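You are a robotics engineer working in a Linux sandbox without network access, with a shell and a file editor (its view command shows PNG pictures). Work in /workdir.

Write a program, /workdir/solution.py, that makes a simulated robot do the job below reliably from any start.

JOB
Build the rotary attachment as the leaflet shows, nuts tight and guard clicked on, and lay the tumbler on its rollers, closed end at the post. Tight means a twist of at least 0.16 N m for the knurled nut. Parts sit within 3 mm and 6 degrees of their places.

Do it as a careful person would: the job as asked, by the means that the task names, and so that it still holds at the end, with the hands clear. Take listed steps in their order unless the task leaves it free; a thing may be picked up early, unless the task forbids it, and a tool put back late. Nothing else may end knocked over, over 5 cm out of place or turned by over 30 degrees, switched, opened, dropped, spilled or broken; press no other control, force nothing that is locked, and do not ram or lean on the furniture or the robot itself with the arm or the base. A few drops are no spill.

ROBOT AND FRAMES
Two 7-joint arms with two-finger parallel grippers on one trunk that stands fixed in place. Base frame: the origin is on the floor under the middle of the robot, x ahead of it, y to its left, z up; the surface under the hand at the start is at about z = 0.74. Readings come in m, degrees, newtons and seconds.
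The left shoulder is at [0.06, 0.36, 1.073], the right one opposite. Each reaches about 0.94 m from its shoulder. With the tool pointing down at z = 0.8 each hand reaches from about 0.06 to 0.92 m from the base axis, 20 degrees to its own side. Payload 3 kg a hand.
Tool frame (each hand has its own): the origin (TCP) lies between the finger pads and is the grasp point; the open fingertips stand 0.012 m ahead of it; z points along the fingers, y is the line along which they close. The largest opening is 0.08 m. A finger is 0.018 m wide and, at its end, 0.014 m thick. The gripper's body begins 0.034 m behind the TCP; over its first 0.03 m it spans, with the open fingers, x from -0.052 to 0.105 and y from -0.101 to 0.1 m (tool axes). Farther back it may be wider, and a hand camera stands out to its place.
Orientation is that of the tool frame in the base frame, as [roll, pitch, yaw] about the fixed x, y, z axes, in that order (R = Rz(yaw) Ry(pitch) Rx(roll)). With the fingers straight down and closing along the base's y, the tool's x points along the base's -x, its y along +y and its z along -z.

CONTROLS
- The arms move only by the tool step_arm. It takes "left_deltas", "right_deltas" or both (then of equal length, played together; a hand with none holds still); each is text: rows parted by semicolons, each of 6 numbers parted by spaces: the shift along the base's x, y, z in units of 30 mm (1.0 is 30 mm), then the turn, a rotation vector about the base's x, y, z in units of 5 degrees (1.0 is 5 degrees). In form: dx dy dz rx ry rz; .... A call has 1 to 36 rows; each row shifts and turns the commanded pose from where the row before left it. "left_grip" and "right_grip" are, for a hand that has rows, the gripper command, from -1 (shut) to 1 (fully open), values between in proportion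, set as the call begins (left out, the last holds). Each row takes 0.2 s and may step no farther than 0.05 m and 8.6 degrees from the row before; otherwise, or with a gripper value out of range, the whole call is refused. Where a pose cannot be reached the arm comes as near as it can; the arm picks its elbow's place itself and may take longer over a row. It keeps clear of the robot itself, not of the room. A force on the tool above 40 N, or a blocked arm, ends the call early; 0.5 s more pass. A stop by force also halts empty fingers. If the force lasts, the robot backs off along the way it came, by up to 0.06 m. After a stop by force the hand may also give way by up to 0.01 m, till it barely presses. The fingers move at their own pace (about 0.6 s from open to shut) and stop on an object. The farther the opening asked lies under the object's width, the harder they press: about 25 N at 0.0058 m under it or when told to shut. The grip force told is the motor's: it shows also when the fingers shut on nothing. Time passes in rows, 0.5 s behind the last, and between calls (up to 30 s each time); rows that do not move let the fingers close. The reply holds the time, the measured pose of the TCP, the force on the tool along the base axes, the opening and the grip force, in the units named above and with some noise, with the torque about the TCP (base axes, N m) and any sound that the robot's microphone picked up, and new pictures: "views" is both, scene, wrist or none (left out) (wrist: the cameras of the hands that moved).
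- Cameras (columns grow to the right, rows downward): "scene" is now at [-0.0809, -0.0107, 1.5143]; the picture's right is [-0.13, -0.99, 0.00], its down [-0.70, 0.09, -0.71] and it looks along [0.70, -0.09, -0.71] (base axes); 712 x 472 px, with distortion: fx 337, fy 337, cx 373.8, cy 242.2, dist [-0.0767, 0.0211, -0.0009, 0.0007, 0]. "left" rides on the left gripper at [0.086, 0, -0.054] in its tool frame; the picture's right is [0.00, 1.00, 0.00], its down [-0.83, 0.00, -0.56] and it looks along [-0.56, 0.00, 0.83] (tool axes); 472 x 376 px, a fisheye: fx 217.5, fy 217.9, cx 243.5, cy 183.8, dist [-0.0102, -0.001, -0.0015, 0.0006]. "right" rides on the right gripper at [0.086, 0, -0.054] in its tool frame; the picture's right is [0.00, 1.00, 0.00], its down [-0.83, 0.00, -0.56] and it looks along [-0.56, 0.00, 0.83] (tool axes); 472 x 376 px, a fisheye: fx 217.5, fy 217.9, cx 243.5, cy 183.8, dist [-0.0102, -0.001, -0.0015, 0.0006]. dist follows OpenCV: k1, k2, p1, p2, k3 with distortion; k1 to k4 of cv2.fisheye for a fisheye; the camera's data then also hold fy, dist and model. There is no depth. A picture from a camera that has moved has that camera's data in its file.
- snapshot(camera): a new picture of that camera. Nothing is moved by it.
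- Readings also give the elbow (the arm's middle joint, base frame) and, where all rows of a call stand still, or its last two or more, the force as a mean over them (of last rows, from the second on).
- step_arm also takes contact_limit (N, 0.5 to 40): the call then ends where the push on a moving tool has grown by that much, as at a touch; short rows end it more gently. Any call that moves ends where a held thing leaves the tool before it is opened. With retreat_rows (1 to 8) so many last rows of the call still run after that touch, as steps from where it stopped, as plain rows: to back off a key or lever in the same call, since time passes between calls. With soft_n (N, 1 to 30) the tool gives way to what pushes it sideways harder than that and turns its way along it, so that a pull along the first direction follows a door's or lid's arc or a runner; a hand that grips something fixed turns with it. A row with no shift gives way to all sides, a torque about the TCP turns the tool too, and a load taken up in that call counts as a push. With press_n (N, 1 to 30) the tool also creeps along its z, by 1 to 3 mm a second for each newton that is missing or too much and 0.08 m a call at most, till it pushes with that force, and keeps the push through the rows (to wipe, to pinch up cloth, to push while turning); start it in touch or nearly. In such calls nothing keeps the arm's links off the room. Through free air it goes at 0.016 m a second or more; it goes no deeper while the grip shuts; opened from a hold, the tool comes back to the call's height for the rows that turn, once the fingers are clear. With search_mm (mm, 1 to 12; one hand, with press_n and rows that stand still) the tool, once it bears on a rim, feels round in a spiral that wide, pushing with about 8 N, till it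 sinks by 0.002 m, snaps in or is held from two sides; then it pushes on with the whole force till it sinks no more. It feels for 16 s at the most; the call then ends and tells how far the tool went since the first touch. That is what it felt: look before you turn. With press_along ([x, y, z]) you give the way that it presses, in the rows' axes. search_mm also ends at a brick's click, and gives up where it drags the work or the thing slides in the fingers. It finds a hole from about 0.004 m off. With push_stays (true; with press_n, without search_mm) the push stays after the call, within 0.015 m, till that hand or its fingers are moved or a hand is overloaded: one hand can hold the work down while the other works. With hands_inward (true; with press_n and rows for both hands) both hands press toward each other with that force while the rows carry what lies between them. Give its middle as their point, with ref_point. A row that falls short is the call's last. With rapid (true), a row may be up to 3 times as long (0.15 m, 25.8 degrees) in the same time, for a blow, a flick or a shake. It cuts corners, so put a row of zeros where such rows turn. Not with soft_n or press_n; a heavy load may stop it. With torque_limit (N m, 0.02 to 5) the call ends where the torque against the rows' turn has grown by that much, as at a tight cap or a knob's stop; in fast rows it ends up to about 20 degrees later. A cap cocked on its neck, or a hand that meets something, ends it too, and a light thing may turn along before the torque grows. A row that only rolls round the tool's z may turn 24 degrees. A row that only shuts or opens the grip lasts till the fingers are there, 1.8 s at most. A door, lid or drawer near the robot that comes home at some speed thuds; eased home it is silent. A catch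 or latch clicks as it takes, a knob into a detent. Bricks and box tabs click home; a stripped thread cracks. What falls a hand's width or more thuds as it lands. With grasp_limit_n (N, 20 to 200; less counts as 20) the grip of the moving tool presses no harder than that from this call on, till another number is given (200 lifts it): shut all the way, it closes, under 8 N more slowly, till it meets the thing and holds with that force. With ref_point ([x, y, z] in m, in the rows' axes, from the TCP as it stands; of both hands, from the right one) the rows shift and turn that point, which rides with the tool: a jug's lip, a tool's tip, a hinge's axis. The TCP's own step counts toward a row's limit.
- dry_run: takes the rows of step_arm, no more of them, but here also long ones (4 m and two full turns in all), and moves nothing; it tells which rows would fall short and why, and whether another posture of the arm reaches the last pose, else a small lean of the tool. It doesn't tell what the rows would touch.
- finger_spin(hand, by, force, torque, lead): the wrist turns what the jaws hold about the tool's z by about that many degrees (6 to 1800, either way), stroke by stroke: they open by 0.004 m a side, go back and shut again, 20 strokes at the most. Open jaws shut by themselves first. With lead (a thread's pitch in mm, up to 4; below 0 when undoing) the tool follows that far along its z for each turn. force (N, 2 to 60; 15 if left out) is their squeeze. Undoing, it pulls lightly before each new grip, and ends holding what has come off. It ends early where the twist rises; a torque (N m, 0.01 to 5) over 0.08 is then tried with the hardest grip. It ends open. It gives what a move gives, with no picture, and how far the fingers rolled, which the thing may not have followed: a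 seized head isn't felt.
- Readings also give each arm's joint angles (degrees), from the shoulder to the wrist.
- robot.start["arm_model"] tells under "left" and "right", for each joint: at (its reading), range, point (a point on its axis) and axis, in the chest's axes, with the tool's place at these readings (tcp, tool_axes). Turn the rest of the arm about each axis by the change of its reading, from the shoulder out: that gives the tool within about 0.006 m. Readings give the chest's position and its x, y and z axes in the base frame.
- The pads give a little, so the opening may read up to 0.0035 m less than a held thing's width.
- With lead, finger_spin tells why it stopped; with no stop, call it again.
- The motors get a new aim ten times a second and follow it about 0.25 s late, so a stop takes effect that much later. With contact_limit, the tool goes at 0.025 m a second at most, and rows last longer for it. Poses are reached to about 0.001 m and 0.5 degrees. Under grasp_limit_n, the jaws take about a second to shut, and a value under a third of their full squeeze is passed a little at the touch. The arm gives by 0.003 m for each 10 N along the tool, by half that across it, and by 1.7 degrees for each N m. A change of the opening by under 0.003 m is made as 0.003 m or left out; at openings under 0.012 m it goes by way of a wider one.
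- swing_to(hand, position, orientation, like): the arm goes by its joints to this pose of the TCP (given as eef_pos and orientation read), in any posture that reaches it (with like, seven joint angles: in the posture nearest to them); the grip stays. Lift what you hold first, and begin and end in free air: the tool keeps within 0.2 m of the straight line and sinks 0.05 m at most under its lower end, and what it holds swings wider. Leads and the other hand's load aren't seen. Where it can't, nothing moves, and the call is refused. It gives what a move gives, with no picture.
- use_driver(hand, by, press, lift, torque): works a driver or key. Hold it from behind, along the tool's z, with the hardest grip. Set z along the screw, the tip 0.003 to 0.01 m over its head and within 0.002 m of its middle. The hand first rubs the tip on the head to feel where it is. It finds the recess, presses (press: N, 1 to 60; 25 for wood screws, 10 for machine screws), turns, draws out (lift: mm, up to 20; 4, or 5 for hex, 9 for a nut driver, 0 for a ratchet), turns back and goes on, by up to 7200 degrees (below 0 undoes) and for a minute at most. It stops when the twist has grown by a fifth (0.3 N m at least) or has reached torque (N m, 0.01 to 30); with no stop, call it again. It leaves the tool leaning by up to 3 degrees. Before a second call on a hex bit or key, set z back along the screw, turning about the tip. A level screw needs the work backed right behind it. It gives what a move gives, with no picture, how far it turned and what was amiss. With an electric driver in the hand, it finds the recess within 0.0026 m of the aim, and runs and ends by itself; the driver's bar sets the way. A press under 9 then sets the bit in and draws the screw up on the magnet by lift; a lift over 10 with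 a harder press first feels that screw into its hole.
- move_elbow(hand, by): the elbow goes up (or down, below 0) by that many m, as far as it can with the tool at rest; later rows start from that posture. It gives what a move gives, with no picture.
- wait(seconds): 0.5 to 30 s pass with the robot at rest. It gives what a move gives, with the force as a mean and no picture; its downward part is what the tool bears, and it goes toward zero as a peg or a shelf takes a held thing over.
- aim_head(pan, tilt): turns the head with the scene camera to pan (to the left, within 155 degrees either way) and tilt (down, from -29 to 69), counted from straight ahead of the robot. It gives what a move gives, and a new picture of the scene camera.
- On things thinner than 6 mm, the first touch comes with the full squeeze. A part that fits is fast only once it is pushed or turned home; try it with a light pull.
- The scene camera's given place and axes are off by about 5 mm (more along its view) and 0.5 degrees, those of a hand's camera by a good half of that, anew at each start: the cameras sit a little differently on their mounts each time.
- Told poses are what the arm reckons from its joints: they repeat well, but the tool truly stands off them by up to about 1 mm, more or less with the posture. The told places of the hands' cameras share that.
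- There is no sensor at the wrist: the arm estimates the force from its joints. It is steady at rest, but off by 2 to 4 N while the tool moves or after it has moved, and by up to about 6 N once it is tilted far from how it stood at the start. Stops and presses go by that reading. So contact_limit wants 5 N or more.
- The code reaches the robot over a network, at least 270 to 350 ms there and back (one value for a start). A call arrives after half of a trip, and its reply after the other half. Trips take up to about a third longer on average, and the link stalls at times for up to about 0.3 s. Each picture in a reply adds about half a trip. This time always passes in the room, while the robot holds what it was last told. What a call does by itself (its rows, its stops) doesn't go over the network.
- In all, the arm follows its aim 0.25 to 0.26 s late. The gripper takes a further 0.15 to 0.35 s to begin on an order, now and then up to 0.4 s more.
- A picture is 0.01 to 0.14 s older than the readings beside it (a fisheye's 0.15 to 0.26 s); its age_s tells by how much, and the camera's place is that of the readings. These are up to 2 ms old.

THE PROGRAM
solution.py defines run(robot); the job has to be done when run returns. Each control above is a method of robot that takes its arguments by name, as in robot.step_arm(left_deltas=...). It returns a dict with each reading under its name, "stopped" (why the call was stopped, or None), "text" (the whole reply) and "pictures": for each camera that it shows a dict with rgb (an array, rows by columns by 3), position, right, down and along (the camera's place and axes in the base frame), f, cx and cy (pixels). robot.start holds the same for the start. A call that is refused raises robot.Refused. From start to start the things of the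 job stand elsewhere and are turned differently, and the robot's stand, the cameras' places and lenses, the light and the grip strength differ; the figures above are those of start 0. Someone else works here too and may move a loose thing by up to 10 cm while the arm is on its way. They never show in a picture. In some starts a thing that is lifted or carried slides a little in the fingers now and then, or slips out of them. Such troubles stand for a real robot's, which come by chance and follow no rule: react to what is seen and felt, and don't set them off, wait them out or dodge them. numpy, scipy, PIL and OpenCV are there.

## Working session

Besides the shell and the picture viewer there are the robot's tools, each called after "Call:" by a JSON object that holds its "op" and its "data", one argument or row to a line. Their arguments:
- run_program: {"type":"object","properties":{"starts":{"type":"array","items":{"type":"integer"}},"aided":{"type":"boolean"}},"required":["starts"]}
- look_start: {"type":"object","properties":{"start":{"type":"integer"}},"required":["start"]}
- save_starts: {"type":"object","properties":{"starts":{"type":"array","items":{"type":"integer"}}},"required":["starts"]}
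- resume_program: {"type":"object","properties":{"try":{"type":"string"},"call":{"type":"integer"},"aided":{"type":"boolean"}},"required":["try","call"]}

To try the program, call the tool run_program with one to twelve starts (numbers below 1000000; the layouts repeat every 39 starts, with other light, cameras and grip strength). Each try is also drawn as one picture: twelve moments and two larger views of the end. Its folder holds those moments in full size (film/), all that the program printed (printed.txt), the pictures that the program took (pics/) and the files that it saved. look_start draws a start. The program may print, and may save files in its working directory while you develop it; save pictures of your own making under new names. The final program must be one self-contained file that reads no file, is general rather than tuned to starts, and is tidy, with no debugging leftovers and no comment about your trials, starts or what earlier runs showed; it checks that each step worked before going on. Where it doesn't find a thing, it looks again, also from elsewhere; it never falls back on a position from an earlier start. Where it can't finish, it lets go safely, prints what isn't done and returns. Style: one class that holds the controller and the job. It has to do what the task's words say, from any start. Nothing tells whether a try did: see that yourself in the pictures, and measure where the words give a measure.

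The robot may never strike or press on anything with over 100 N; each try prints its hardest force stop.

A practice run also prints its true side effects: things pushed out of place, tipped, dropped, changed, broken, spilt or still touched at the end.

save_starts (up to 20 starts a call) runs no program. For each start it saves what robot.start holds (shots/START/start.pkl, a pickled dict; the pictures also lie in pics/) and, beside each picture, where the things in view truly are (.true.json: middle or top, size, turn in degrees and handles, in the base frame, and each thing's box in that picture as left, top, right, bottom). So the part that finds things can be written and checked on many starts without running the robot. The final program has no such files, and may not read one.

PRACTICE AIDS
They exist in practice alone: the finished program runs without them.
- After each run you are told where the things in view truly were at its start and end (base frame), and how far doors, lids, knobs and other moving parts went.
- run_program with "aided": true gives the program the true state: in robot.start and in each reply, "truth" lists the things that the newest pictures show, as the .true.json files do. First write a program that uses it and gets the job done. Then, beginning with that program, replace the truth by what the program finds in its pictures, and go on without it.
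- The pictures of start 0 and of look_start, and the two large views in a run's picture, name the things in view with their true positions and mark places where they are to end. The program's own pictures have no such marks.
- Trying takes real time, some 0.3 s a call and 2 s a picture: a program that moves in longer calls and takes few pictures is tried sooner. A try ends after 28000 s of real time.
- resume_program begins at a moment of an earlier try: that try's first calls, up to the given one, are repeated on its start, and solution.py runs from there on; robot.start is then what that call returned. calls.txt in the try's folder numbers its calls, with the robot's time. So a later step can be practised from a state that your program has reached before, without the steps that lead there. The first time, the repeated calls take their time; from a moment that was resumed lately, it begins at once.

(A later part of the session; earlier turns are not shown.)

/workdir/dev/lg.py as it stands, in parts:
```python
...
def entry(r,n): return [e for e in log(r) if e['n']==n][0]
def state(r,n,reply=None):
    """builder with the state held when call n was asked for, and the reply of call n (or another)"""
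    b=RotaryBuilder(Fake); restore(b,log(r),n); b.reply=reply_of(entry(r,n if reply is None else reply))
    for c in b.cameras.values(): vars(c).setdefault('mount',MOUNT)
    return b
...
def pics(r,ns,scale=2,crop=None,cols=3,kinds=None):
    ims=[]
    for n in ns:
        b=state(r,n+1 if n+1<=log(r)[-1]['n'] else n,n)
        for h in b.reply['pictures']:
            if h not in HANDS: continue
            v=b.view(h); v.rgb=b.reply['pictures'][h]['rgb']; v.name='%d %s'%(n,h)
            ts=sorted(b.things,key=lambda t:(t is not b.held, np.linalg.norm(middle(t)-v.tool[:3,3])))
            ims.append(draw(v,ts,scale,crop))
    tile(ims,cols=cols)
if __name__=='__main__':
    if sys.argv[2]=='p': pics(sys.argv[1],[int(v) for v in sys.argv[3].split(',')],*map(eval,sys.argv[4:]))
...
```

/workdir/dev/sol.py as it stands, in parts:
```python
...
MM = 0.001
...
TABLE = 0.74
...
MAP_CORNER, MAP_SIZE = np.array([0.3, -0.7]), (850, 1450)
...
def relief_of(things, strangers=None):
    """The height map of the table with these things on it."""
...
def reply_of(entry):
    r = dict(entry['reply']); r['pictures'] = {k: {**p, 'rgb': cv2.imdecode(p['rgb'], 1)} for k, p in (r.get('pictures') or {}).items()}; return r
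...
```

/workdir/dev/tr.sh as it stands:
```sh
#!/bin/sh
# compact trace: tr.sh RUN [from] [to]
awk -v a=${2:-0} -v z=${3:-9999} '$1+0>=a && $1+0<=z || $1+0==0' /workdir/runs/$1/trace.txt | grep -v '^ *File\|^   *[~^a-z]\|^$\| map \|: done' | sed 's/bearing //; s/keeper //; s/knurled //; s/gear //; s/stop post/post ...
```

Call:
{"op": "run_program", "data": {
  "starts": [8,15,16,37,1,7],
  "aided": true
}}

```text
start 8: the program ran to its end; ended at 182 s after 63 calls; force stops 0; side effects: none; picture: runs/018_start8/film.png
truly, at the start (base frame, m): rotary base middle [0.775, 0.163, 0.776], turned -90.0 degrees; bearing block middle [0.707, 0.499, 0.757], turned 101.0 degrees; bearing block middle [0.912, 0.369, 0.757], turned -146.0 degrees; bearing block middle [0.828, 0.386, 0.757], turned -5.0 degrees; bearing block middle [0.76, 0.398, 0.757], turned -151.0 degrees; stepper motor middle [0.675, 0.411, 0.763], turned -113.0 degrees; drive roller middle [0.732, -0.101, 0.763], turned -90.0 degrees; drive roller middle [0.732, -0.159, 0.763], turned -90.0 degrees; keeper bar middle [0.644, 0.303, 0.758], turned -97.0 degrees; keeper bar middle [0.645, 0.25, 0.758], turned -90.0 degrees; stop post middle [0.645, 0.09, 0.793], turned 0.0 degrees; steel tumbler middle [0.814, -0.032, 0.796], turned -2.0 degrees; knurled nut middle [0.594, 0.16, 0.75], turned 142.0 degrees; knurled nut middle [0.581, 0.094, 0.747], turned -161.0 degrees; gear guard middle [0.647, -0.032, 0.767], turned 94.0 degrees; gripper finger middle [0.645, 0.56, 0.764], turned 8.0 degrees
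truly, at the end (base frame, m): rotary base middle [0.775, 0.163, 0.776], turned -90.0 degrees; bearing block middle [0.799, 0.045, 0.771], turned 91.0 degrees; bearing block middle [0.912, 0.369, 0.757], turned -146.0 degrees; bearing block middle [0.799, 0.218, 0.771], turned 90.0 degrees; bearing block middle [0.751, 0.217, 0.771], turned -89.0 degrees; stepper motor middle [0.675, 0.411, 0.763], turned -113.0 degrees; drive roller middle [0.732, -0.101, 0.763], turned -90.0 degrees; drive roller middle [0.732, -0.159, 0.763], turned -90.0 degrees; keeper bar middle [0.644, 0.303, 0.758], turned -97.0 degrees; keeper bar middle [0.645, 0.25, 0.758], turned -90.0 degrees; stop post middle [0.645, 0.09, 0.793], turned 0.0 degrees; steel tumbler middle [0.903, -0.147, 0.796], turned -46.0 degrees; knurled nut middle [0.594, 0.16, 0.75], turned 142.0 degrees; knurled nut middle [0.581, 0.094, 0.747], turned -161.0 degrees; gear guard middle [0.647, -0.032, 0.767], turned 94.0 degrees; lens brush middle [0.555, -0.4, 0.791], turned -90.0 degrees
46 no hand has room for the bearing block
48 no hand has room for the bearing block
50 no hand has room for the bearing block
52 no hand has room for the bearing block
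54 no hand has room for the bearing block
56 no hand has room for the bearing block
58 no hand has room for the bearing block
60 no hand has room for the bearing block
63 Not done: bearing block not in place, motor not in place, roller not in place, roller not in place, keeper bar
end 63 calls 181.7 s; cpu 25

start 15: the program ran to its end; ended at 234 s after 79 calls; force stops 0; side effects: none; picture: runs/018_start15/film.png
truly, at the start (base frame, m): rotary base middle [0.79, 0.014, 0.776], turned -96.0 degrees; bearing block middle [0.676, 0.308, 0.757], turned -148.0 degrees; bearing block middle [0.857, 0.286, 0.757], turned -58.0 degrees; bearing block middle [0.755, 0.2, 0.757], turned -152.0 degrees; bearing block middle [0.936, 0.298, 0.757], turned 138.0 degrees; stepper motor middle [0.755, 0.306, 0.763], turned 25.0 degrees; drive roller middle [0.732, -0.251, 0.763], turned -90.0 degrees; drive roller middle [0.732, -0.309, 0.763], turned -90.0 degrees; keeper bar middle [0.645, 0.15, 0.758], turned -90.0 degrees; keeper bar middle [0.647, 0.076, 0.75], turned -89.0 degrees; stop post middle [0.645, -0.06, 0.793], turned 0.0 degrees; steel tumbler middle [0.756, -0.186, 0.796], turned 7.0 degrees; knurled nut middle [0.682, -0.009, 0.752], turned 164.0 degrees; knurled nut middle [0.63, -0.001, 0.752], turned -107.0 degrees; gear guard middle [0.646, -0.157, 0.767], turned 54.0 degrees; dropper bottle middle [0.555, -0.47, 0.784], turned -90.0 degrees
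truly, at the end (base frame, m): rotary base middle [0.789, 0.015, 0.776], turned -95.0 degrees; bearing block middle [0.802, -0.105, 0.771], turned 85.0 degrees; bearing block middle [0.77, 0.07, 0.771], turned -95.0 degrees; bearing block middle [0.819, 0.067, 0.771], turned 85.0 degrees; bearing block middle [0.936, 0.298, 0.757], turned 138.0 degrees; stepper motor middle [0.755, 0.306, 0.763], turned 25.0 degrees; drive roller middle [0.732, -0.251, 0.763], turned -90.0 degrees; drive roller middle [0.732, -0.309, 0.763], turned -90.0 degrees; keeper bar middle [0.645, 0.15, 0.758], turned -90.0 degrees; keeper bar middle [0.647, 0.076, 0.75], turned -89.0 degrees; stop post middle [0.645, -0.06, 0.793], turned 0.0 degrees; steel tumbler middle [0.902, -0.304, 0.796], turned -52.0 degrees; knurled nut middle [0.682, -0.009, 0.752], turned 164.0 degrees; knurled nut middle [0.63, -0.001, 0.752], turned -107.0 degrees; gear guard middle [0.646, -0.157, 0.767], turned 54.0 degrees; dropper bottle middle [0.555, -0.47, 0.784], turned -90.0 degrees
62 no hand has room for the bearing block
64 no hand has room for the bearing block
66 no hand has room for the bearing block
68 no hand has room for the bearing block
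70 no hand has room for the bearing block
72 no hand has room for the bearing block
74 no hand has room for the bearing block
76 no hand has room for the bearing block
79 Not done: bearing block not in place, motor not in place, roller not in place, roller not in place, keeper bar
end 79 calls 233.6 s; cpu 27

start 16: the program ran to its end; ended at 1149 s after 397 calls; force stops 0; side effects: none; picture: runs/018_start16/film.png
truly, at the start (base frame, m): rotary base middle [0.804, 0.075, 0.776], turned -85.0 degrees; bearing block middle [0.866, 0.273, 0.757], turned 120.0 degrees; bearing block middle [0.724, 0.339, 0.757], turned -99.0 degrees; bearing block middle [0.648, 0.297, 0.757], turned 70.0 degrees; bearing block middle [0.93, 0.268, 0.757], turned 56.0 degrees; stepper motor middle [0.923, 0.39, 0.763], turned 33.0 degrees; drive roller middle [0.732, -0.201, 0.763], turned -90.0 degrees; drive roller middle [0.732, -0.259, 0.763], turned -90.0 degrees; keeper bar middle [0.645, 0.2, 0.758], turned -90.0 degrees; keeper bar middle [0.645, 0.15, 0.758], turned -90.0 degrees; stop post middle [0.645, -0.01, 0.793], turned 0.0 degrees; steel tumbler middle [0.84, -0.124, 0.796], turned 91.0 degrees; knurled nut middle [0.645, 0.113, 0.752], turned 95.0 degrees; knurled nut middle [0.63, 0.029, 0.752], turned 133.0 degrees; gear guard middle [0.641, -0.128, 0.767], turned -66.0 degrees; gripper finger middle [0.645, 0.46, 0.764], turned 8.0 degrees
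truly, at the end (base frame, m): rotary base middle [0.802, 0.07, 0.776], turned -84.0 degrees; bearing block middle [0.838, -0.045, 0.771], turned 97.0 degrees; bearing block middle [0.773, 0.121, 0.771], turned 96.0 degrees; bearing block middle [0.79, -0.05, 0.771], turned 96.0 degrees; stepper motor middle [0.791, 0.174, 0.777], turned -84.0 degrees; drive roller middle [0.781, 0.042, 0.784], turned -174.0 degrees; drive roller middle [0.828, 0.05, 0.784], turned -174.0 degrees; keeper bar middle [0.797, 0.124, 0.794], turned 96.0 degrees; keeper bar middle [0.815, -0.047, 0.794], turned -84.0 degrees; stop post middle [0.811, -0.019, 0.802], turned -129.0 degrees; steel tumbler middle [0.805, 0.044, 0.816], turned 6.0 degrees; knurled nut middle [0.797, 0.124, 0.806], turned -26.0 degrees; knurled nut middle [0.814, -0.047, 0.806], turned -177.0 degrees; gear guard middle [0.794, 0.149, 0.781], turned -84.0 degrees; lens brush middle [0.555, -0.5, 0.791], turned -90.0 degrees; dropper bottle middle [0.555, -0.42, 0.784], turned -90.0 degrees
92 the bearing block does not go in
397 The attachment is built and the tumbler lies on its rollers.
end 397 calls 1148.8 s; cpu 52

start 37: the program ran to its end; ended at 435 s after 137 calls; force stops 0; side effects: none; picture: runs/018_start37/film.png
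truly, at the start (base frame, m): rotary base middle [0.848, 0.064, 0.776], turned -94.0 degrees; bearing block middle [0.783, 0.377, 0.757], turned 75.0 degrees; bearing block middle [0.928, 0.313, 0.757], turned 75.0 degrees; bearing block middle [0.679, 0.281, 0.757], turned -63.0 degrees; bearing block middle [0.724, 0.379, 0.757], turned 58.0 degrees; stepper motor middle [0.756, 0.276, 0.763], turned 89.0 degrees; drive roller middle [0.782, -0.201, 0.763], turned -90.0 degrees; drive roller middle [0.782, -0.259, 0.763], turned -90.0 degrees; keeper bar middle [0.695, 0.2, 0.758], turned -90.0 degrees; keeper bar middle [0.694, 0.135, 0.758], turned -89.0 degrees; stop post middle [0.695, -0.01, 0.793], turned 0.0 degrees; steel tumbler middle [0.791, -0.129, 0.796], turned 10.0 degrees; knurled nut middle [0.634, 0.079, 0.747], turned 56.0 degrees; knurled nut middle [0.692, 0.073, 0.752], turned -1.0 degrees; gear guard middle [0.713, -0.092, 0.767], turned 163.0 degrees; dropper bottle middle [0.605, -0.42, 0.784], turned -90.0 degrees
truly, at the end (base frame, m): rotary base middle [0.847, 0.064, 0.776], turned -94.0 degrees; bearing block middle [0.864, -0.056, 0.771], turned 86.0 degrees; bearing block middle [0.874, 0.117, 0.771], turned 87.0 degrees; bearing block middle [0.816, -0.052, 0.771], turned -94.0 degrees; bearing block middle [0.827, 0.12, 0.771], turned 86.0 degrees; stepper motor middle [0.854, 0.167, 0.777], turned -93.0 degrees; drive roller middle [0.782, -0.201, 0.763], turned -90.0 degrees; drive roller middle [0.782, -0.259, 0.763], turned -90.0 degrees; keeper bar middle [0.695, 0.2, 0.758], turned -90.0 degrees; keeper bar middle [0.694, 0.135, 0.758], turned -89.0 degrees; stop post middle [0.638, -0.28, 0.788], turned -30.0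 degrees; steel tumbler middle [0.662, 0.512, 0.796], turned 10.0 degrees; knurled nut middle [0.634, 0.079, 0.747], turned 56.0 degrees; knurled nut middle [0.692, 0.073, 0.752], turned -1.0 degrees; gear guard middle [0.638, -0.113, 0.767], turned 180.0 degrees; lens brush middle [0.605, -0.5, 0.791], turned -90.0 degrees
39 the tumbler is not where it was; looking for it
120 no hand has room for the roller
122 no hand has room for the roller
124 no hand has room for the roller
126 no hand has room for the roller
128 no hand has room for the roller
130 no hand has room for the roller
132 no hand has room for the roller
134 no hand has room for the roller
137 Not done: roller not in place, roller not in place, keeper bar not in place, keeper bar not in place, knurled 
end 137 calls 435.0 s; cpu 45

start 1: the program ran to its end; ended at 1055 s after 342 calls; force stops 0; side effects: none; picture: runs/018_start1/film.png
truly, at the start (base frame, m): rotary base middle [0.798, 0.16, 0.776], turned -88.0 degrees; bearing block middle [0.854, 0.353, 0.757], turned 159.0 degrees; bearing block middle [0.629, 0.372, 0.757], turned -12.0 degrees; bearing block middle [0.727, 0.374, 0.757], turned 123.0 degrees; bearing block middle [0.59, 0.522, 0.757], turned -1.0 degrees; stepper motor middle [0.7, 0.469, 0.763], turned -167.0 degrees; drive roller middle [0.732, -0.101, 0.763], turned -90.0 degrees; drive roller middle [0.732, -0.159, 0.763], turned -90.0 degrees; keeper bar middle [0.648, 0.29, 0.758], turned -102.0 degrees; keeper bar middle [0.645, 0.25, 0.758], turned -90.0 degrees; stop post middle [0.645, 0.09, 0.793], turned 0.0 degrees; steel tumbler middle [0.816, -0.035, 0.796], turned -9.0 degrees; knurled nut middle [0.611, 0.151, 0.752],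 turned -24.0 degrees; knurled nut middle [0.699, 0.138, 0.748], turned 69.0 degrees; gear guard middle [0.628, 0.008, 0.767], turned 6.0 degrees; dropper bottle middle [0.555, -0.32, 0.784], turned -90.0 degrees
truly, at the end (base frame, m): rotary base middle [0.797, 0.16, 0.776], turned -88.0 degrees; bearing block middle [0.777, 0.041, 0.771], turned -88.0 degrees; bearing block middle [0.771, 0.212, 0.771], turned 93.0 degrees; bearing block middle [0.825, 0.042, 0.771], turned 92.0 degrees; stepper motor middle [0.792, 0.264, 0.777], turned -88.0 degrees; drive roller middle [0.821, 0.138, 0.784], turned -178.0 degrees; drive roller middle [0.773, 0.135, 0.784], turned -178.0 degrees; keeper bar middle [0.801, 0.042, 0.794], turned -88.0 degrees; keeper bar middle [0.795, 0.213, 0.794], turned 93.0 degrees; stop post middle [0.801, 0.069, 0.802], turned 122.0 degrees; steel tumbler middle [0.797, 0.132, 0.816], turned -178.0 degrees; knurled nut middle [0.795, 0.214, 0.806], turned 116.0 degrees; knurled nut middle [0.802, 0.042, 0.806], turned -137.0 degrees; gear guard middle [0.794, 0.239, 0.781], turned -87.0 degrees; lens brush middle [0.555, -0.4, 0.791], turned -90.0 degrees; dropper bottle middle [0.555, -0.32, 0.784], turned -90.0 degrees
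278 the tumbler is not where it was; looking for it
284 the tumbler is not where it was; looking for it
290 the tumbler is not where it was; looking for it
296 the tumbler is not where it was; looking for it
302 the tumbler is not where it was; looking for it
308 the tumbler is not where it was; looking for it
314 the tumbler is not where it was; looking for it
325 the tumbler has slid too far in the fingers
342 The attachment is built and the tumbler lies on its rollers.
end 342 calls 1055.0 s; cpu 56

start 7: the program ran to its end; ended at 928 s after 339 calls; force stops 1, the hardest at 40 N; side effects: none; picture: runs/018_start7/film.png
truly, at the start (base frame, m): rotary base middle [0.802, 0.107, 0.776], turned -85.0 degrees; bearing block middle [0.695, 0.391, 0.757], turned -74.0 degrees; bearing block middle [0.911, 0.406, 0.757], turned 50.0 degrees; bearing block middle [0.652, 0.317, 0.757], turned -35.0 degrees; bearing block middle [0.744, 0.337, 0.757], turned 67.0 degrees; stepper motor middle [0.793, 0.409, 0.763], turned -71.0 degrees; drive roller middle [0.732, -0.151, 0.763], turned -90.0 degrees; drive roller middle [0.732, -0.209, 0.763], turned -90.0 degrees; keeper bar middle [0.642, 0.244, 0.758], turned -92.0 degrees; keeper bar middle [0.645, 0.2, 0.758], turned -90.0 degrees; stop post middle [0.645, 0.04, 0.793], turned 0.0 degrees; steel tumbler middle [0.761, -0.087, 0.796], turned 4.0 degrees; knurled nut middle [0.699, 0.1, 0.749], turned 13.0 degrees; knurled nut middle [0.579, 0.103, 0.747], turned 61.0 degrees; gear guard middle [0.636, -0.061, 0.767], turned 174.0 degrees; inspection torch middle [0.715, -0.37, 0.787], turned -90.0 degrees
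truly, at the end (base frame, m): rotary base middle [0.792, 0.115, 0.776], turned -89.0 degrees; bearing block middle [0.819, -0.002, 0.771], turned -89.0 degrees; bearing block middle [0.77, -0.004, 0.771], turned 91.0 degrees; bearing block middle [0.766, 0.168, 0.771], turned 91.0 degrees; stepper motor middle [0.789, 0.219, 0.777], turned -89.0 degrees; drive roller middle [0.816, 0.091, 0.784], turned -179.0 degrees; drive roller middle [0.768, 0.088, 0.784], turned -179.0 degrees; keeper bar middle [0.794, -0.003, 0.794], turned -89.0 degrees; keeper bar middle [0.791, 0.169, 0.794], turned -89.0 degrees; stop post middle [0.645, 0.04, 0.793], turned 21.0 degrees; steel tumbler middle [0.902, -0.173, 0.796], turned -41.0 degrees; knurled nut middle [0.795, -0.003, 0.806], turned -32.0 degrees; knurled nut middle [0.791, 0.169, 0.806], turned -63.0 degrees; gear guard middle [0.682, 0.066, 0.763], turned -120.0 degrees; lens brush middle [0.555, -0.45, 0.791], turned -90.0 degrees; dropper bottle middle [0.555, -0.37, 0.784], turned -90.0 degrees
32 the left hand was stopped on its way: stopped in row 25 (left hand): the force on the tool passed its limit at
296 the fingers slid off the nut
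302 the fingers did not close on the nut as they should
308 the fingers did not close on the nut as they should
314 the fingers did not close on the nut as they should
314 knurled nut: in place, but not fast
321 the left hand did not get to its place
322 the gear guard slipped out of the fingers
326 no hand has room for the gear guard
328 no hand has room for the gear guard
330 no hand has room for the gear guard
332 no hand has room for the gear guard
334 no hand has room for the gear guard
336 no hand has room for the gear guard
339 Not done: knurled nut not fast, gear guard not in place, stop post not in place, tumbler not in place
end 339 calls 928.0 s; cpu 59
```

```bash
cd /workdir/dev; ./tr.sh 018_start7 20 48; python3 lg.py 018_start7 27 36; grep -n "stopped in row" -A3 ../runs/018_start7/calls.txt | head; python3 - <<'EOF'
from lg import *
e=entry('018_start7',32); print(e['reply']['text'][:1500])
EOF
```

```text
 23 88.2 held(slid [0.1 0.1 -0. ] 0.0) block q0.80 [773 160 839] err [0.1 -0.1 -0.2] yaw 94.2/94.0 t 0.3/1
 23 88.2 base(True moved [0.3 -0.1] 0.11) base q0.78 [801 107 778] err [-1.1 -0.3 2.3] yaw -85.4/-85.0 t 0.1/0
 27 96.8 base(True moved [-0.1 -0.2] 0.08) base q0.78 [801 107 778] err [-1.2 -0.5 2.1] yaw -85.4/-85.0 t 0.1/0
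 27 96.8 sits(True off 1.0) block q0.74 [772 159 772] err [-1.2 0.1 1.3] yaw 94.7/95.0 t 1.3/0
 27 96.8 take tumbler left hop cost 9.4 leans [15, 15] tight 0
 28 101.6 confirm(moved 1.5) tumbler q0.65 [762 -88 796] err [1.4 -0.7 0.1] yaw -29.9/4.0 t 0.0/0
 32 107.7 STOP stopped in row 25 (left hand): the force on the tool passed its limit at 40 N (the readings are from after the stop); the commanded pos
 32 113.8 * the left hand was stopped on its way: stopped in row 25 (left hand): the force on the tool passed its limit at 40 N (the readings are from
 36 123.8 confirm(moved 1.9) tumbler q0.62 [769 106 809] err [0.3 -0.3 -0.5] yaw -44.9/-11.0 t 0.0/0
 36 123.8 take tumbler right hop cost 6.2 leans [30, 30] tight 0
 38 135.6 confirm(moved 0.9) tumbler q0.66 [768 106 809] err [-0.5 0. -0.5] yaw 45.0/-11.0 t 0.0/0
 45 151.2 confirm(moved 0.9) tumbler q0.56 [902 -173 796] err [0.3 0.2 0. ] yaw 14.9/-41.0 t 0.0/0
 45 151.2 take block left final cost 6.6 leans [30, 30] tight 0
 47 160.1 confirm(moved 1.2) block q0.75 [694 391 758] err [-1. 0.1 0.6] yaw 105.8/-74.0 t 0.0/0
27 96.8 l mount>let_go>move 5 [ 0.  -0.2 55.   0.   0.   0. ] {'views': 'wrist'} -> [772.4 159.2 837.7] F [2.4, -0.9, -0.9] w23.0  
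28 101.6 l take>take>travel 12 [ -12.  -246.2   45.3   -2.1   -7.5  -34.7] {'left_grip': 0.65, 'views': 'wrist'} -> [759.9 -87.2 883.4] F [0.5, -0.3, -1.3] w65.5  
29 103.1 l take>take>home_in 2 [  1.6  -0.  -20.1   0.   -0.    0.2] {} -> [761.4 -87.2 862.9] F [2.8, -1.6, 0.8] w65.5  
30 105.8 l take>take>move 8 [  0.1  -0.  -35.    0.    0.    0. ] {'contact_limit': 9} -> [761.6 -87.2 828.3] F [-0.3, -1.6, 0.9] w65.5  
31 107.7 l take>take>grip 1 [0. 0. 0. 0. 0. 0.] {'left_grip': -1.0} -> [761.7 -87.2 828.4] F [-0.3, -1.6, 0.9] w55.7  
32 113.8 l shift>set_down>travel 25 [-148.5  575.5   15.3    0.1   -0.    14.9] {} -> [617.1 489.2 872. ] F [-0.1, -1.6, 4.3] w55.7 stopped in row 25 (left hand): the force on the tool passed its limit  
33 118.8 l recover>set_down>travel 17 [ 152.3 -384.6  -15.3   -0.7    1.1  -30.1] {} -> [768.7 104.9 855.1] F [0.9, -0.5, -1.5] w55.7  
34 120.7 l recover>set_down>move 5 [  0.2  -0.1 -15.1   0.1  -0.   -0. ] {'contact_limit': 6} -> [768.9 104.8 840.6] F [0.2, -0.9, 0.9] w55.7  
35 121.9 l set_down>let_go>grip 1 [0. 0. 0. 0. 0. 0.] {'left_grip': 0.55} -> [768.9 104.8 840.8] F [-0.1, -1.0, 1.7] w62.5  
36 123.8 l set_down>let_go>move 5 [ 0.  0. 55.  0.  0.  0.] {'views': 'wrist'} -> [768.9 104.9 895.3] F [-0.3, -3.4, 0.3] w62.5  
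clock: 113.8
left_eef_pos: [0.6171, 0.4892, 0.872]
left_orientation: [179.0, 15.6, 164.8]
left_contact_force: [-0.1, -1.6, 4.3]
left_wrist_torque: [0.17, 0.28, 0.19]
left_width: 0.0557
left_gripper_force: 39.5
left_joint angles: [-21.8, 18.6, 8.9, 132.3, 13.9, 15.6, -41.7]
left_elbow: [0.23, 0.4139, 1.3472]
right_eef_pos: [0.4202, -0.4501, 1.0003]
right_orientation: [179.7, 0.0, -179.9]
right_contact_force: [1.4, 1.0, 0.1]
right_wrist_torque: [-0.31, -0.06, -0.03]
right_width: 0.08
right_gripper_force: 0.1
right_joint angles: [0.8, -26.5, -15.4, 155.9, -8.6, 50.1, -7.6]
right_elbow: [-0.0088, -0.383, 1.391]
left joints allow a turn about the tool's z of: [220.0, -190.0]
chest position: [-0.0001, -0.0002, 1.0728]
chest axes: [[1.0, 0.0, 0.0001], [0.0, 1.0, 0.0], [-0.0001, 0.0, 1.0]]
head pan, tilt: [10.5, 46.1]
stops so far: 1, the hardest at 40 N
stopped in row 25 (left hand): the force on the tool passed its limit at 40 N (the readings are from after the stop); the commanded pose is now the measured one
```

View /workdir/runs/018_start7/film.png

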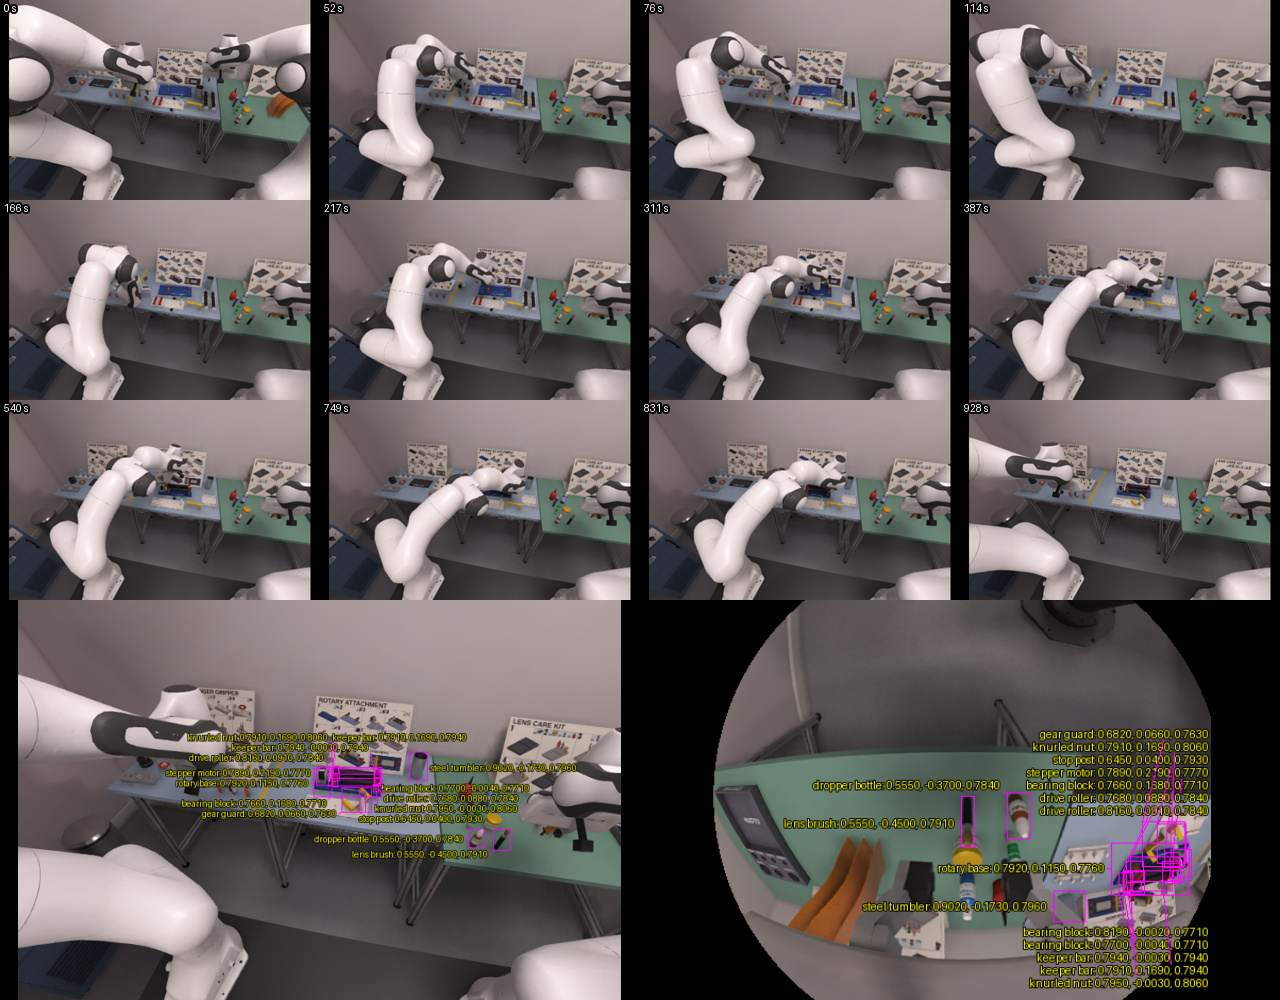

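```bash
cd /workdir/dev; cat > v9.py <<'EOF'
# height map of a logged state, seen from above (x up, y left)
from lg import *
def hmap(b,marks=()):
    H=relief_of(b.things,b.strangers); K=relief_of(b.things)
    g=np.clip((H-TABLE)/0.12,0,1)**.6*255
    im=np.dstack([g*(H<=K),g*(H<=K),g]).astype(np.uint8); im[(H<=TABLE)&b.table_top]=(40,60,40); im[(H<=TABLE)&b.desk]=(90,50,30)
    for p in marks: cv2.circle(im,((np.array(p)[1::-1]-MAP_CORNER[::-1])/MM).astype(int).tolist(),28,(0,255,0),1)
    return im[150:800,100:1400][::-1,::-1].copy()
if __name__=='__main__':
    r=sys.argv[1]; b=state(r,int(sys.argv[2])); im=hmap(b,eval(sys.argv[3]) if len(sys.argv)>3 else ())
    ims=[reply_of(entry(r,int(n)))['pictures'] for n in sys.argv[4:]]
    ims=[cv2.resize(list(p.values())[0]['rgb'][::-1,::-1,::-1],(650,518)) for p in ims]
    cv2.imwrite('m.png',np.vstack([im]+([np.hstack(ims)] if len(ims)==2 else [])))
EOF
python3 lg.py 018_start7 1 12 | cut -c1-170; python3 v9.py 018_start7 32 "[(.613,.488)]" 7 8
```

```text
1 2.1 r survey>look_at>travel 4 [ 39.4 -24.8 -75.3   0.    0.    0. ] {'right_grip': 1.0, 'views': 'wrist'} -> [ 709.3 -192.6  918.3] F [-0.8, 2.1, -0.4] w80.0  
2 6.7 r survey>look_at>travel 17 [ 58.5 110.4  -0.1   0.   -0.   80. ] {'right_grip': 1.0, 'views': 'wrist'} -> [768.  -82.3 918.1] F [-0.3, 0.5, -0.3] w80.0  
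3 9.6 r survey>look_at>travel 9 [-141.8   24.1    0.    -0.    -0.1  -39.9] {'right_grip': 1.0, 'views': 'wrist'} -> [626.6 -58.3 917.9] F [-1.1, 1.6, -0.3] w80.0  
4 13.2 r survey>look_at>travel 12 [ 65.8 133.7   0.    0.1   0.1 -55. ] {'right_grip': 1.0, 'views': 'wrist'} -> [692.4  75.4 918.3] F [-0.7, 1.3, -1.2] w80.0  
5 18.3 r travel>park>travel 20 [-272.2 -525.4   81.9   -0.    -0.1   15. ] {} -> [ 420.1 -450.5 1000.1] F [-0.2, 1.2, -0.9] w80.0  
6 21.8 l survey>look_at>travel 13 [298.2 133.8 -73.5   0.    0.    0. ] {'left_grip': 1.0, 'views': 'wrist'} -> [769.4 406.9 918.3] F [0.9, -2.7, 1.2] w80.0  
7 24.3 l survey>look_at>travel 7 [-155.7  -24.1   -0.     0.     0.    20. ] {'left_grip': 1.0, 'views': 'wrist'} -> [613.9 383.2 918.5] F [2.0, -0.3, -0.6] w80.0  
8 29.7 l survey>look_at>travel 21 [  80.2 -105.6   -0.1    0.    -0.1 -105. ] {'left_grip': 1.0, 'views': 'wrist'} -> [694.7 277.1 917.8] F [-0.9, -2.9, 3.4] w80.0  
9 34.2 l survey>look_at>travel 17 [  5.4 -90.2   0.1   0.    0.1  85. ] {'left_grip': 1.0, 'views': 'wrist'} -> [700.1 187.  918.5] F [1.0, 0.3, 1.0] w80.0  
10 51.5 l take>take>travel 8 [ 43.  151.  -92.2  -1.5  -7.5 -22.8] {'left_grip': -0.35, 'views': 'wrist'} -> [742.8 338.4 826.5] F [1.2, -2.8, -0.4] w25.5  
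11 53.0 l take>take>home_in 2 [ -0.3  -0.5 -20.1   0.   -0.1  -0.3] {} -> [742.8 337.4 806.2] F [2.0, -1.3, 1.3] w25.5  
12 55.7 l take>take>move 8 [ -0.1   0.1 -35.   -0.   -0.   -0.1] {'contact_limit': 9} -> [743.1 337.7 770.9] F [-0.1, -1.4, 1.8] w25.5  
```

View /workdir/dev/m.png

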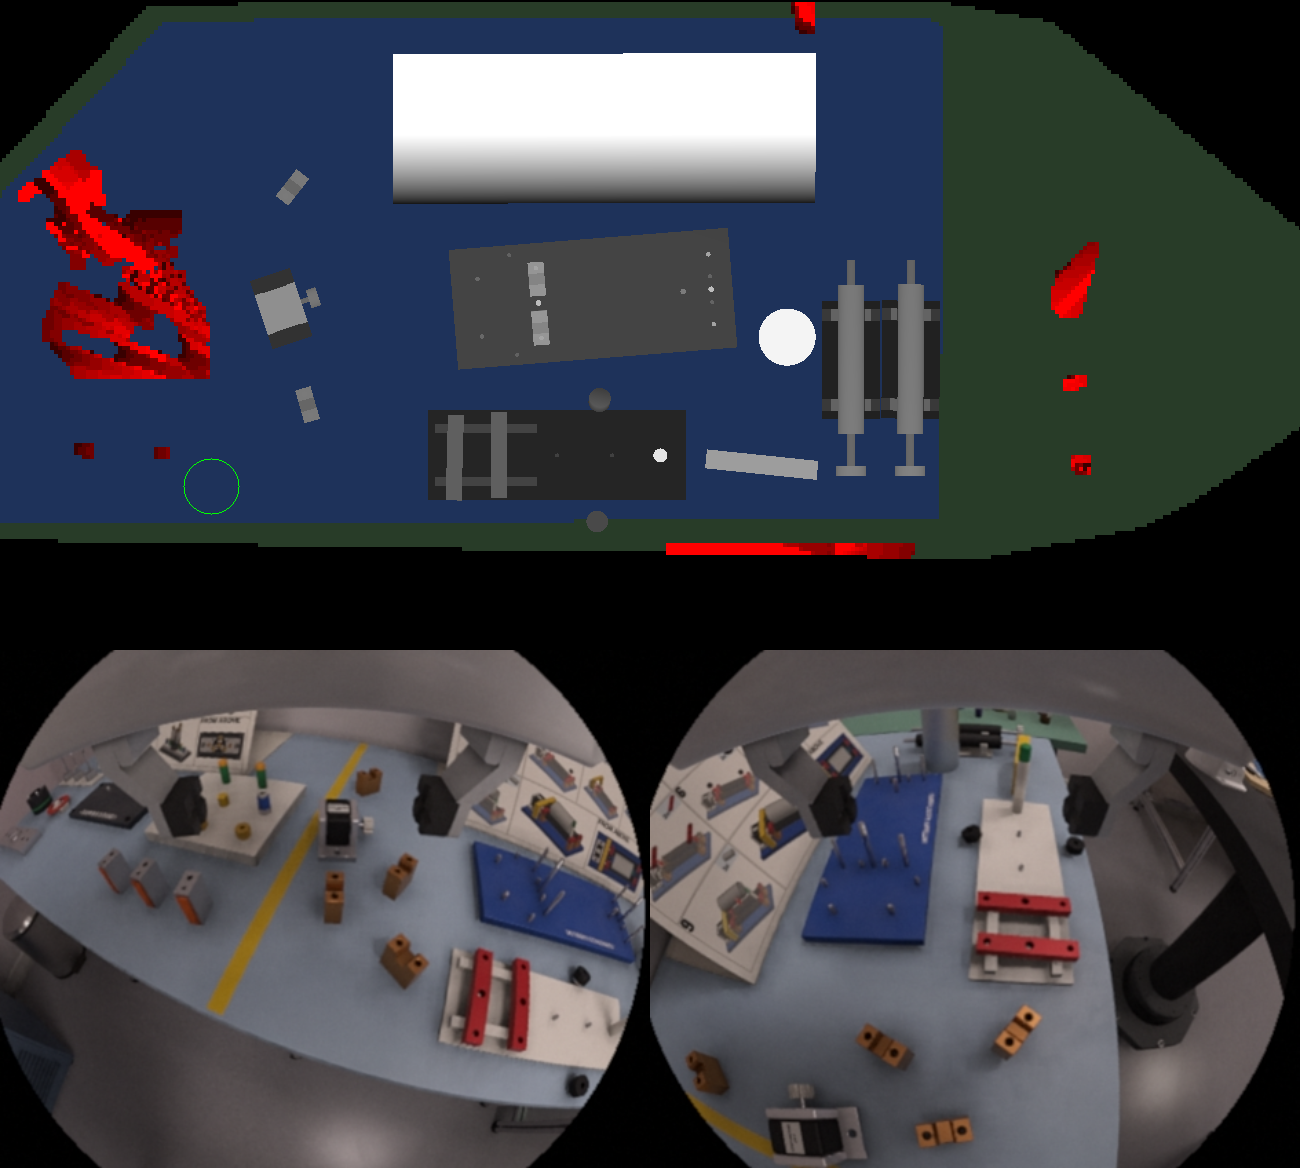

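```bash
cd /workdir/dev; ./tr.sh 018_start7 190 330 | grep -v 'base(' | cut -c1-140; python3 lg.py 018_start7 286 301 | cut -c1-210;  python3 lg.py 018_start7 315 323| cut -c1-210; python3 - <<'EOF'
from lg import *
for n in (10,50,100,150,200,250,290,316,320,321,322):
    r=entry('018_start7',n)['reply']; print(n,r['left_joint angles'],r['left_elbow'],r['left_orientation'])
print(entry('018_start7',321)['reply']['text'][-500:])
print([(j['at'],j['range']) for j in entry('018_start7',0)['reply']['arm_model']['left']['joints']] if 'joints' in entry('018_start7',0)['reply']['arm_model']['left'] else entry('018_start7',0)['reply']['arm_model']['left'])
EOF
```

```text
 190 560.4 confirm(moved 1.3) nut q0.82 [638 117 753] err [-0.8 1.3 0.6] yaw -60.0/-37.0 t 0.0/0
 190 560.4 take nut left final cost 2.3 leans [22, 23] tight 0
 191 562.0 confirm(moved 0.1) nut q0.81 [638 117 753] err [-0.7 1.2 0.6] yaw -60.1/-37.0 t 0.0/0
 195 572.2 held(slid [-1.2 0. 0.5] 0.0) nut q0.76 [811 -12 828] err [-0.3 0.3 0.1] yaw 4.6/28.0 t 0.3/0
 199 579.1 sits(True off 0.4) nut q0.79 [808 -10 812] err [-0.8 0.2 0.4] yaw 4.7/27.0 t 0.5/0
 292 799.2 STOP stopped in row 8 (left hand): the torque grew by the amount asked; the commanded pose is now the measured one
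 296 807.0 STOP stopped in row 14 (left hand): the held thing left the tool; the commanded pose is now the measured one
 296 811.0 * the fingers slid off the nut
 302 825.8 * the fingers did not close on the nut as they should
 308 837.1 * the fingers did not close on the nut as they should
 314 848.2 * the fingers did not close on the nut as they should
 314 848.2 * nut: in place, but not fast
 316 851.8 take guard left final cost 1.7 leans [0, 0] tight 1
 317 859.8 confirm(moved 3.1) guard q0.85 [637 -60 767] err [0.8 1.2 -0. ] yaw -5.9/174.0 t 0.0/0
 321 870.9 * the left hand did not get to its place
 322 870.9 STOP stopped in row 33 (left hand): the held thing left the tool; the commanded pose is now the measured one
 322 878.7 * the guard slipped out of the fingers
 326 898.9 * no hand has room for the guard
 328 903.0 * no hand has room for the guard
 330 907.1 * no hand has room for the guard
286 787.8 l tighten>twist 11 [  1.6  -4.7   0.    0.    0.  100. ] {'rapid': True} -> [807.6 -12.2 817.3] F [-0.7, 4.2, 0.8] w31.9  
287 789.3 l tighten>twist>grip 1 [0. 0. 0. 0. 0. 0.] {'left_grip': -1.0} -> [807.   -9.1 816.3] F [-0.6, 6.7, -0.1] w21.5  
288 792.4 l tighten>twist 11 [  -1.6    4.1   -0.2    0.     0.  -100. ] {'rapid': True, 'torque_limit': 0.19} -> [800.9 -17.4 816. ] F [-3.7, -12.8, -0.6] w21.7  
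289 794.5 l tighten>twist>grip 1 [0. 0. 0. 0. 0. 0.] {'left_grip': -0.22} -> [800.9 -17.5 816.1] F [0.9, -1.8, -0.6] w31.5  
290 797.5 l tighten>twist 11 [  1.6  -4.1   0.    0.    0.  100. ] {'rapid': True} -> [807.  -13.1 817. ] F [-0.7, 0.6, 0.7] w31.7  
291 799.2 l tighten>twist>grip 1 [0. 0. 0. 0. 0. 0.] {'left_grip': -1.0} -> [807.1 -10.1 816. ] F [-4.1, 7.3, 2.0] w21.7  
292 801.9 l tighten>twist 11 [  -1.6    4.1    0.     0.     0.  -100. ] {'rapid': True, 'torque_limit': 0.19} -> [804.  -15.8 815.9] F [1.4, 1.9, -1.2] w21.7 stopped in row 8 (left hand): the torque grew by th
293 803.1 l tighten>twist>grip 1 [0. 0. 0. 0. 0. 0.] {'left_grip': -0.22} -> [803.9 -15.9 815.9] F [2.0, -0.5, -1.1] w31.5  
294 805.6 l tighten>twist 8 [ 3.   2.7  0.4 -0.1  0.3 66. ] {'rapid': True} -> [806.8 -12.8 816.3] F [0.9, -2.4, 3.4] w31.5  
295 807.0 l tighten>twist>grip 1 [0. 0. 0. 0. 0. 0.] {'left_grip': -1.0} -> [807.1 -10.5 816. ] F [-0.9, 1.1, 2.0] w21.7  
296 811.0 l tighten>twist 14 [  -1.5    4.1    0.     0.     0.  -100. ] {'rapid': False} -> [802.4 -19.5 821.7] F [0.6, -1.6, -1.6] w0.0 stopped in row 14 (left hand): the held thing left the tool; the comma 
297 812.8 l recover>let_go>grip 1 [0. 0. 0. 0. 0. 0.] {'left_grip': -0.84} -> [802.6 -19.5 821.4] F [0.9, -2.3, -1.0] w6.1  
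298 814.7 l recover>let_go>move 5 [ 0.9  0.2 55.   0.   0.   0. ] {'views': 'wrist'} -> [803.  -18.8 876.1] F [1.1, -1.0, 0.6] w6.1  
299 820.1 l tighten>travel 21 [  2.5   8.1 -21.    9.1  -5.   99.2] {'left_grip': -0.22, 'views': 'wrist'} -> [805.9 -10.7 855.2] F [-1.2, -0.7, 0.4] w31.0  
300 822.6 l tighten>home_in 2 [ -0.   -0.1 -24.9   0.   -0.   -0. ] {} -> [805.7 -11.1 829.1] F [1.4, -1.4, 0.6] w31.0  
301 824.3 l tighten>move 5 [  0.   -0.  -14.7   0.   -0.   -0. ] {'contact_limit': 9} -> [805.7 -11.4 828. ] F [1.3, -2.1, 1.4] w31.0 stopped in row 4 (left hand): the force on the tool changed by as much 
315 850.0 l recover>let_go>grip 1 [0. 0. 0. 0. 0. 0.] {'left_grip': -0.84} -> [805.7 -11.5 828.2] F [2.1, -1.1, 1.0] w6.1  
316 851.8 l recover>let_go>move 5 [ 0.  0. 55.  0.  0.  0.] {'views': 'wrist'} -> [806.3 -11.2 882.8] F [1.2, -2.3, -0.5] w6.1  
317 859.8 l take>take>travel 29 [-174.4  -83.8  -26.1   13.4   28.8 -113. ] {'left_grip': -0.41, 'views': 'wrist'} -> [631.2 -95.2 857.2] F [3.2, -0.9, 2.1] w23.9  
318 861.3 l take>take>home_in 2 [  2.    2.5 -20.   -0.   -0.   -0.1] {} -> [632.8 -92.3 836.7] F [-0.1, -1.7, 0.6] w23.9  
319 863.9 l take>take>move 8 [  0.1  -0.1 -34.9  -0.   -0.1  -0. ] {'contact_limit': 9} -> [632.5 -92.6 801.4] F [-0.9, -0.8, 2.0] w23.9  
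320 865.4 l take>take>grip 1 [0. 0. 0. 0. 0. 0.] {'left_grip': -1.0} -> [632.6 -92.6 801.7] F [-0.7, -0.9, 2.1] w17.7  
321 870.9 l mount>insert>travel 23 [126.4 277.6  31.8  -0.1  -0.1 -79.6] {'views': 'wrist'} -> [767.  187.9 853.4] F [9.2, 4.6, 30.6] w18.1  
322 878.7 l recover>set_down>travel 36 [ -60.  -203.9   64.1   -1.7    1.8  175.3] {} -> [700.2 -12.5 897.4] F [0.8, -1.1, 0.5] w0.0 stopped in row 33 (left hand): the held thing left the tool; the comma 
323 880.6 l hunt>look_at>travel 5 [-54.1   3.3  32.9   0.8  16.4   5.8] {'left_grip': 1.0, 'views': 'wrist'} -> [646.2  -9.8 930.2] F [1.0, -2.0, -0.5] w80.0  
10 [-2.9, 39.3, 4.7, 101.4, -0.3, 32.6, -22.1] [0.3241, 0.367, 1.2659] [-179.9, 7.3, 157.1]
50 [15.9, 42.7, -22.8, 121.9, -28.5, -13.0, 48.0] [0.3291, 0.3171, 1.254] [-179.9, 30.1, -164.1]
100 [-10.9, -25.8, -3.4, 156.3, -1.5, 49.3, -12.9] [-0.003, 0.3529, 1.393] [-179.7, 0.2, -179.9]
150 [-0.8, 71.3, 34.2, 47.9, -32.5, 76.0, -164.8] [0.382, 0.3178, 1.1101] [179.8, 7.8, -9.9]
200 [36.6, 63.9, -13.9, 55.5, -6.7, 47.2, 55.8] [0.3281, 0.186, 1.1401] [-179.9, 22.4, -160.1]
250 [37.3, 68.9, -15.7, 52.8, -3.2, 45.0, 55.3] [0.3308, 0.182, 1.1129] [-179.1, 21.9, -159.9]
290 [37.3, 69.3, -16.0, 52.3, -2.5, 45.2, 55.2] [0.3309, 0.1821, 1.1109] [-178.9, 21.7, -159.5]
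316 [35.4, 61.2, -11.4, 56.1, -9.8, 49.2, 56.7] [0.3269, 0.1898, 1.1541] [-180.0, 22.4, -160.0]
320 [25.8, 53.8, 16.6, 78.8, -17.3, 50.1, -48.7] [0.321, 0.2081, 1.1961] [-179.8, 0.0, 84.2]
321 [-7.1, 49.8, 27.3, 82.0, -26.0, 53.1, -148.1] [0.351, 0.358, 1.2211] [179.6, -1.3, 4.7]
322 [29.4, 44.6, 1.2, 78.1, -1.7, 56.0, 25.3] [0.3041, 0.2209, 1.2401] [180.0, 1.4, 174.1]
: [180.0, 0.2, -180.0]
right_contact_force: [0.4, -0.3, -0.1]
right_wrist_torque: [-0.07, 0.09, 0.1]
right_width: 0.0323
right_gripper_force: 0.1
right_joint angles: [16.2, -29.6, -31.0, 155.8, -18.9, 51.6, 0.7]
right_elbow: [-0.0191, -0.427, 1.3827]
left joints allow a turn about the tool's z of: [70.0, -300.0]
chest position: [-0.0005, -0.0003, 1.0728]
chest axes: [[1.0, 0.0, 0.0005], [0.0, 1.0, 0.0001], [-0.0005, -0.0001, 1.0]]
head pan, tilt: [10.5, 46.1]
stops so far: 1, the hardest at 40 N
{'at': [6.34, -15.6, 5.6, 148.42, 2.08, 47.08, 10.36], 'range': [[-164.0, 164.0], [-99.0, 99.0], [-164.0, 164.0], [6.0, 174.0], [-164.0, 164.0], [-33.0, 179.0], [-209.0, 119.0]], 'point': [[0.06, 0.36, 0.0], [0.06, 0.36, 0.0], [-0.0245, 0.3694, 0.3044], [0.0533, 0.3527, 0.3264], [0.3847, 0.2892, 0.1256], [0.3847, 0.2892, 0.1256], [0.4714, 0.2733, 0.0186]], 'axis': [[0.0, 0.0, -1.0], [0.1105, 0.9939, 0.0], [0.2673, -0.0297, -0.9632], [0.2034, 0.9787, 0.0262], [-0.7209, 0.1316, 0.6804], [0.1793, 0.9838, -0.0003], [-0.0007, 0.0004, 1.0]], 'slides': [False, False, False, False, False, False, False], 'tcp': [0.4715, 0.2733, -0.0814], 'tool_axes': [[-1.0, -0.0006, -0.0007], [-0.0006, 1.0, -0.0004], [0.0007, -0.0004, -1.0]]}
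```

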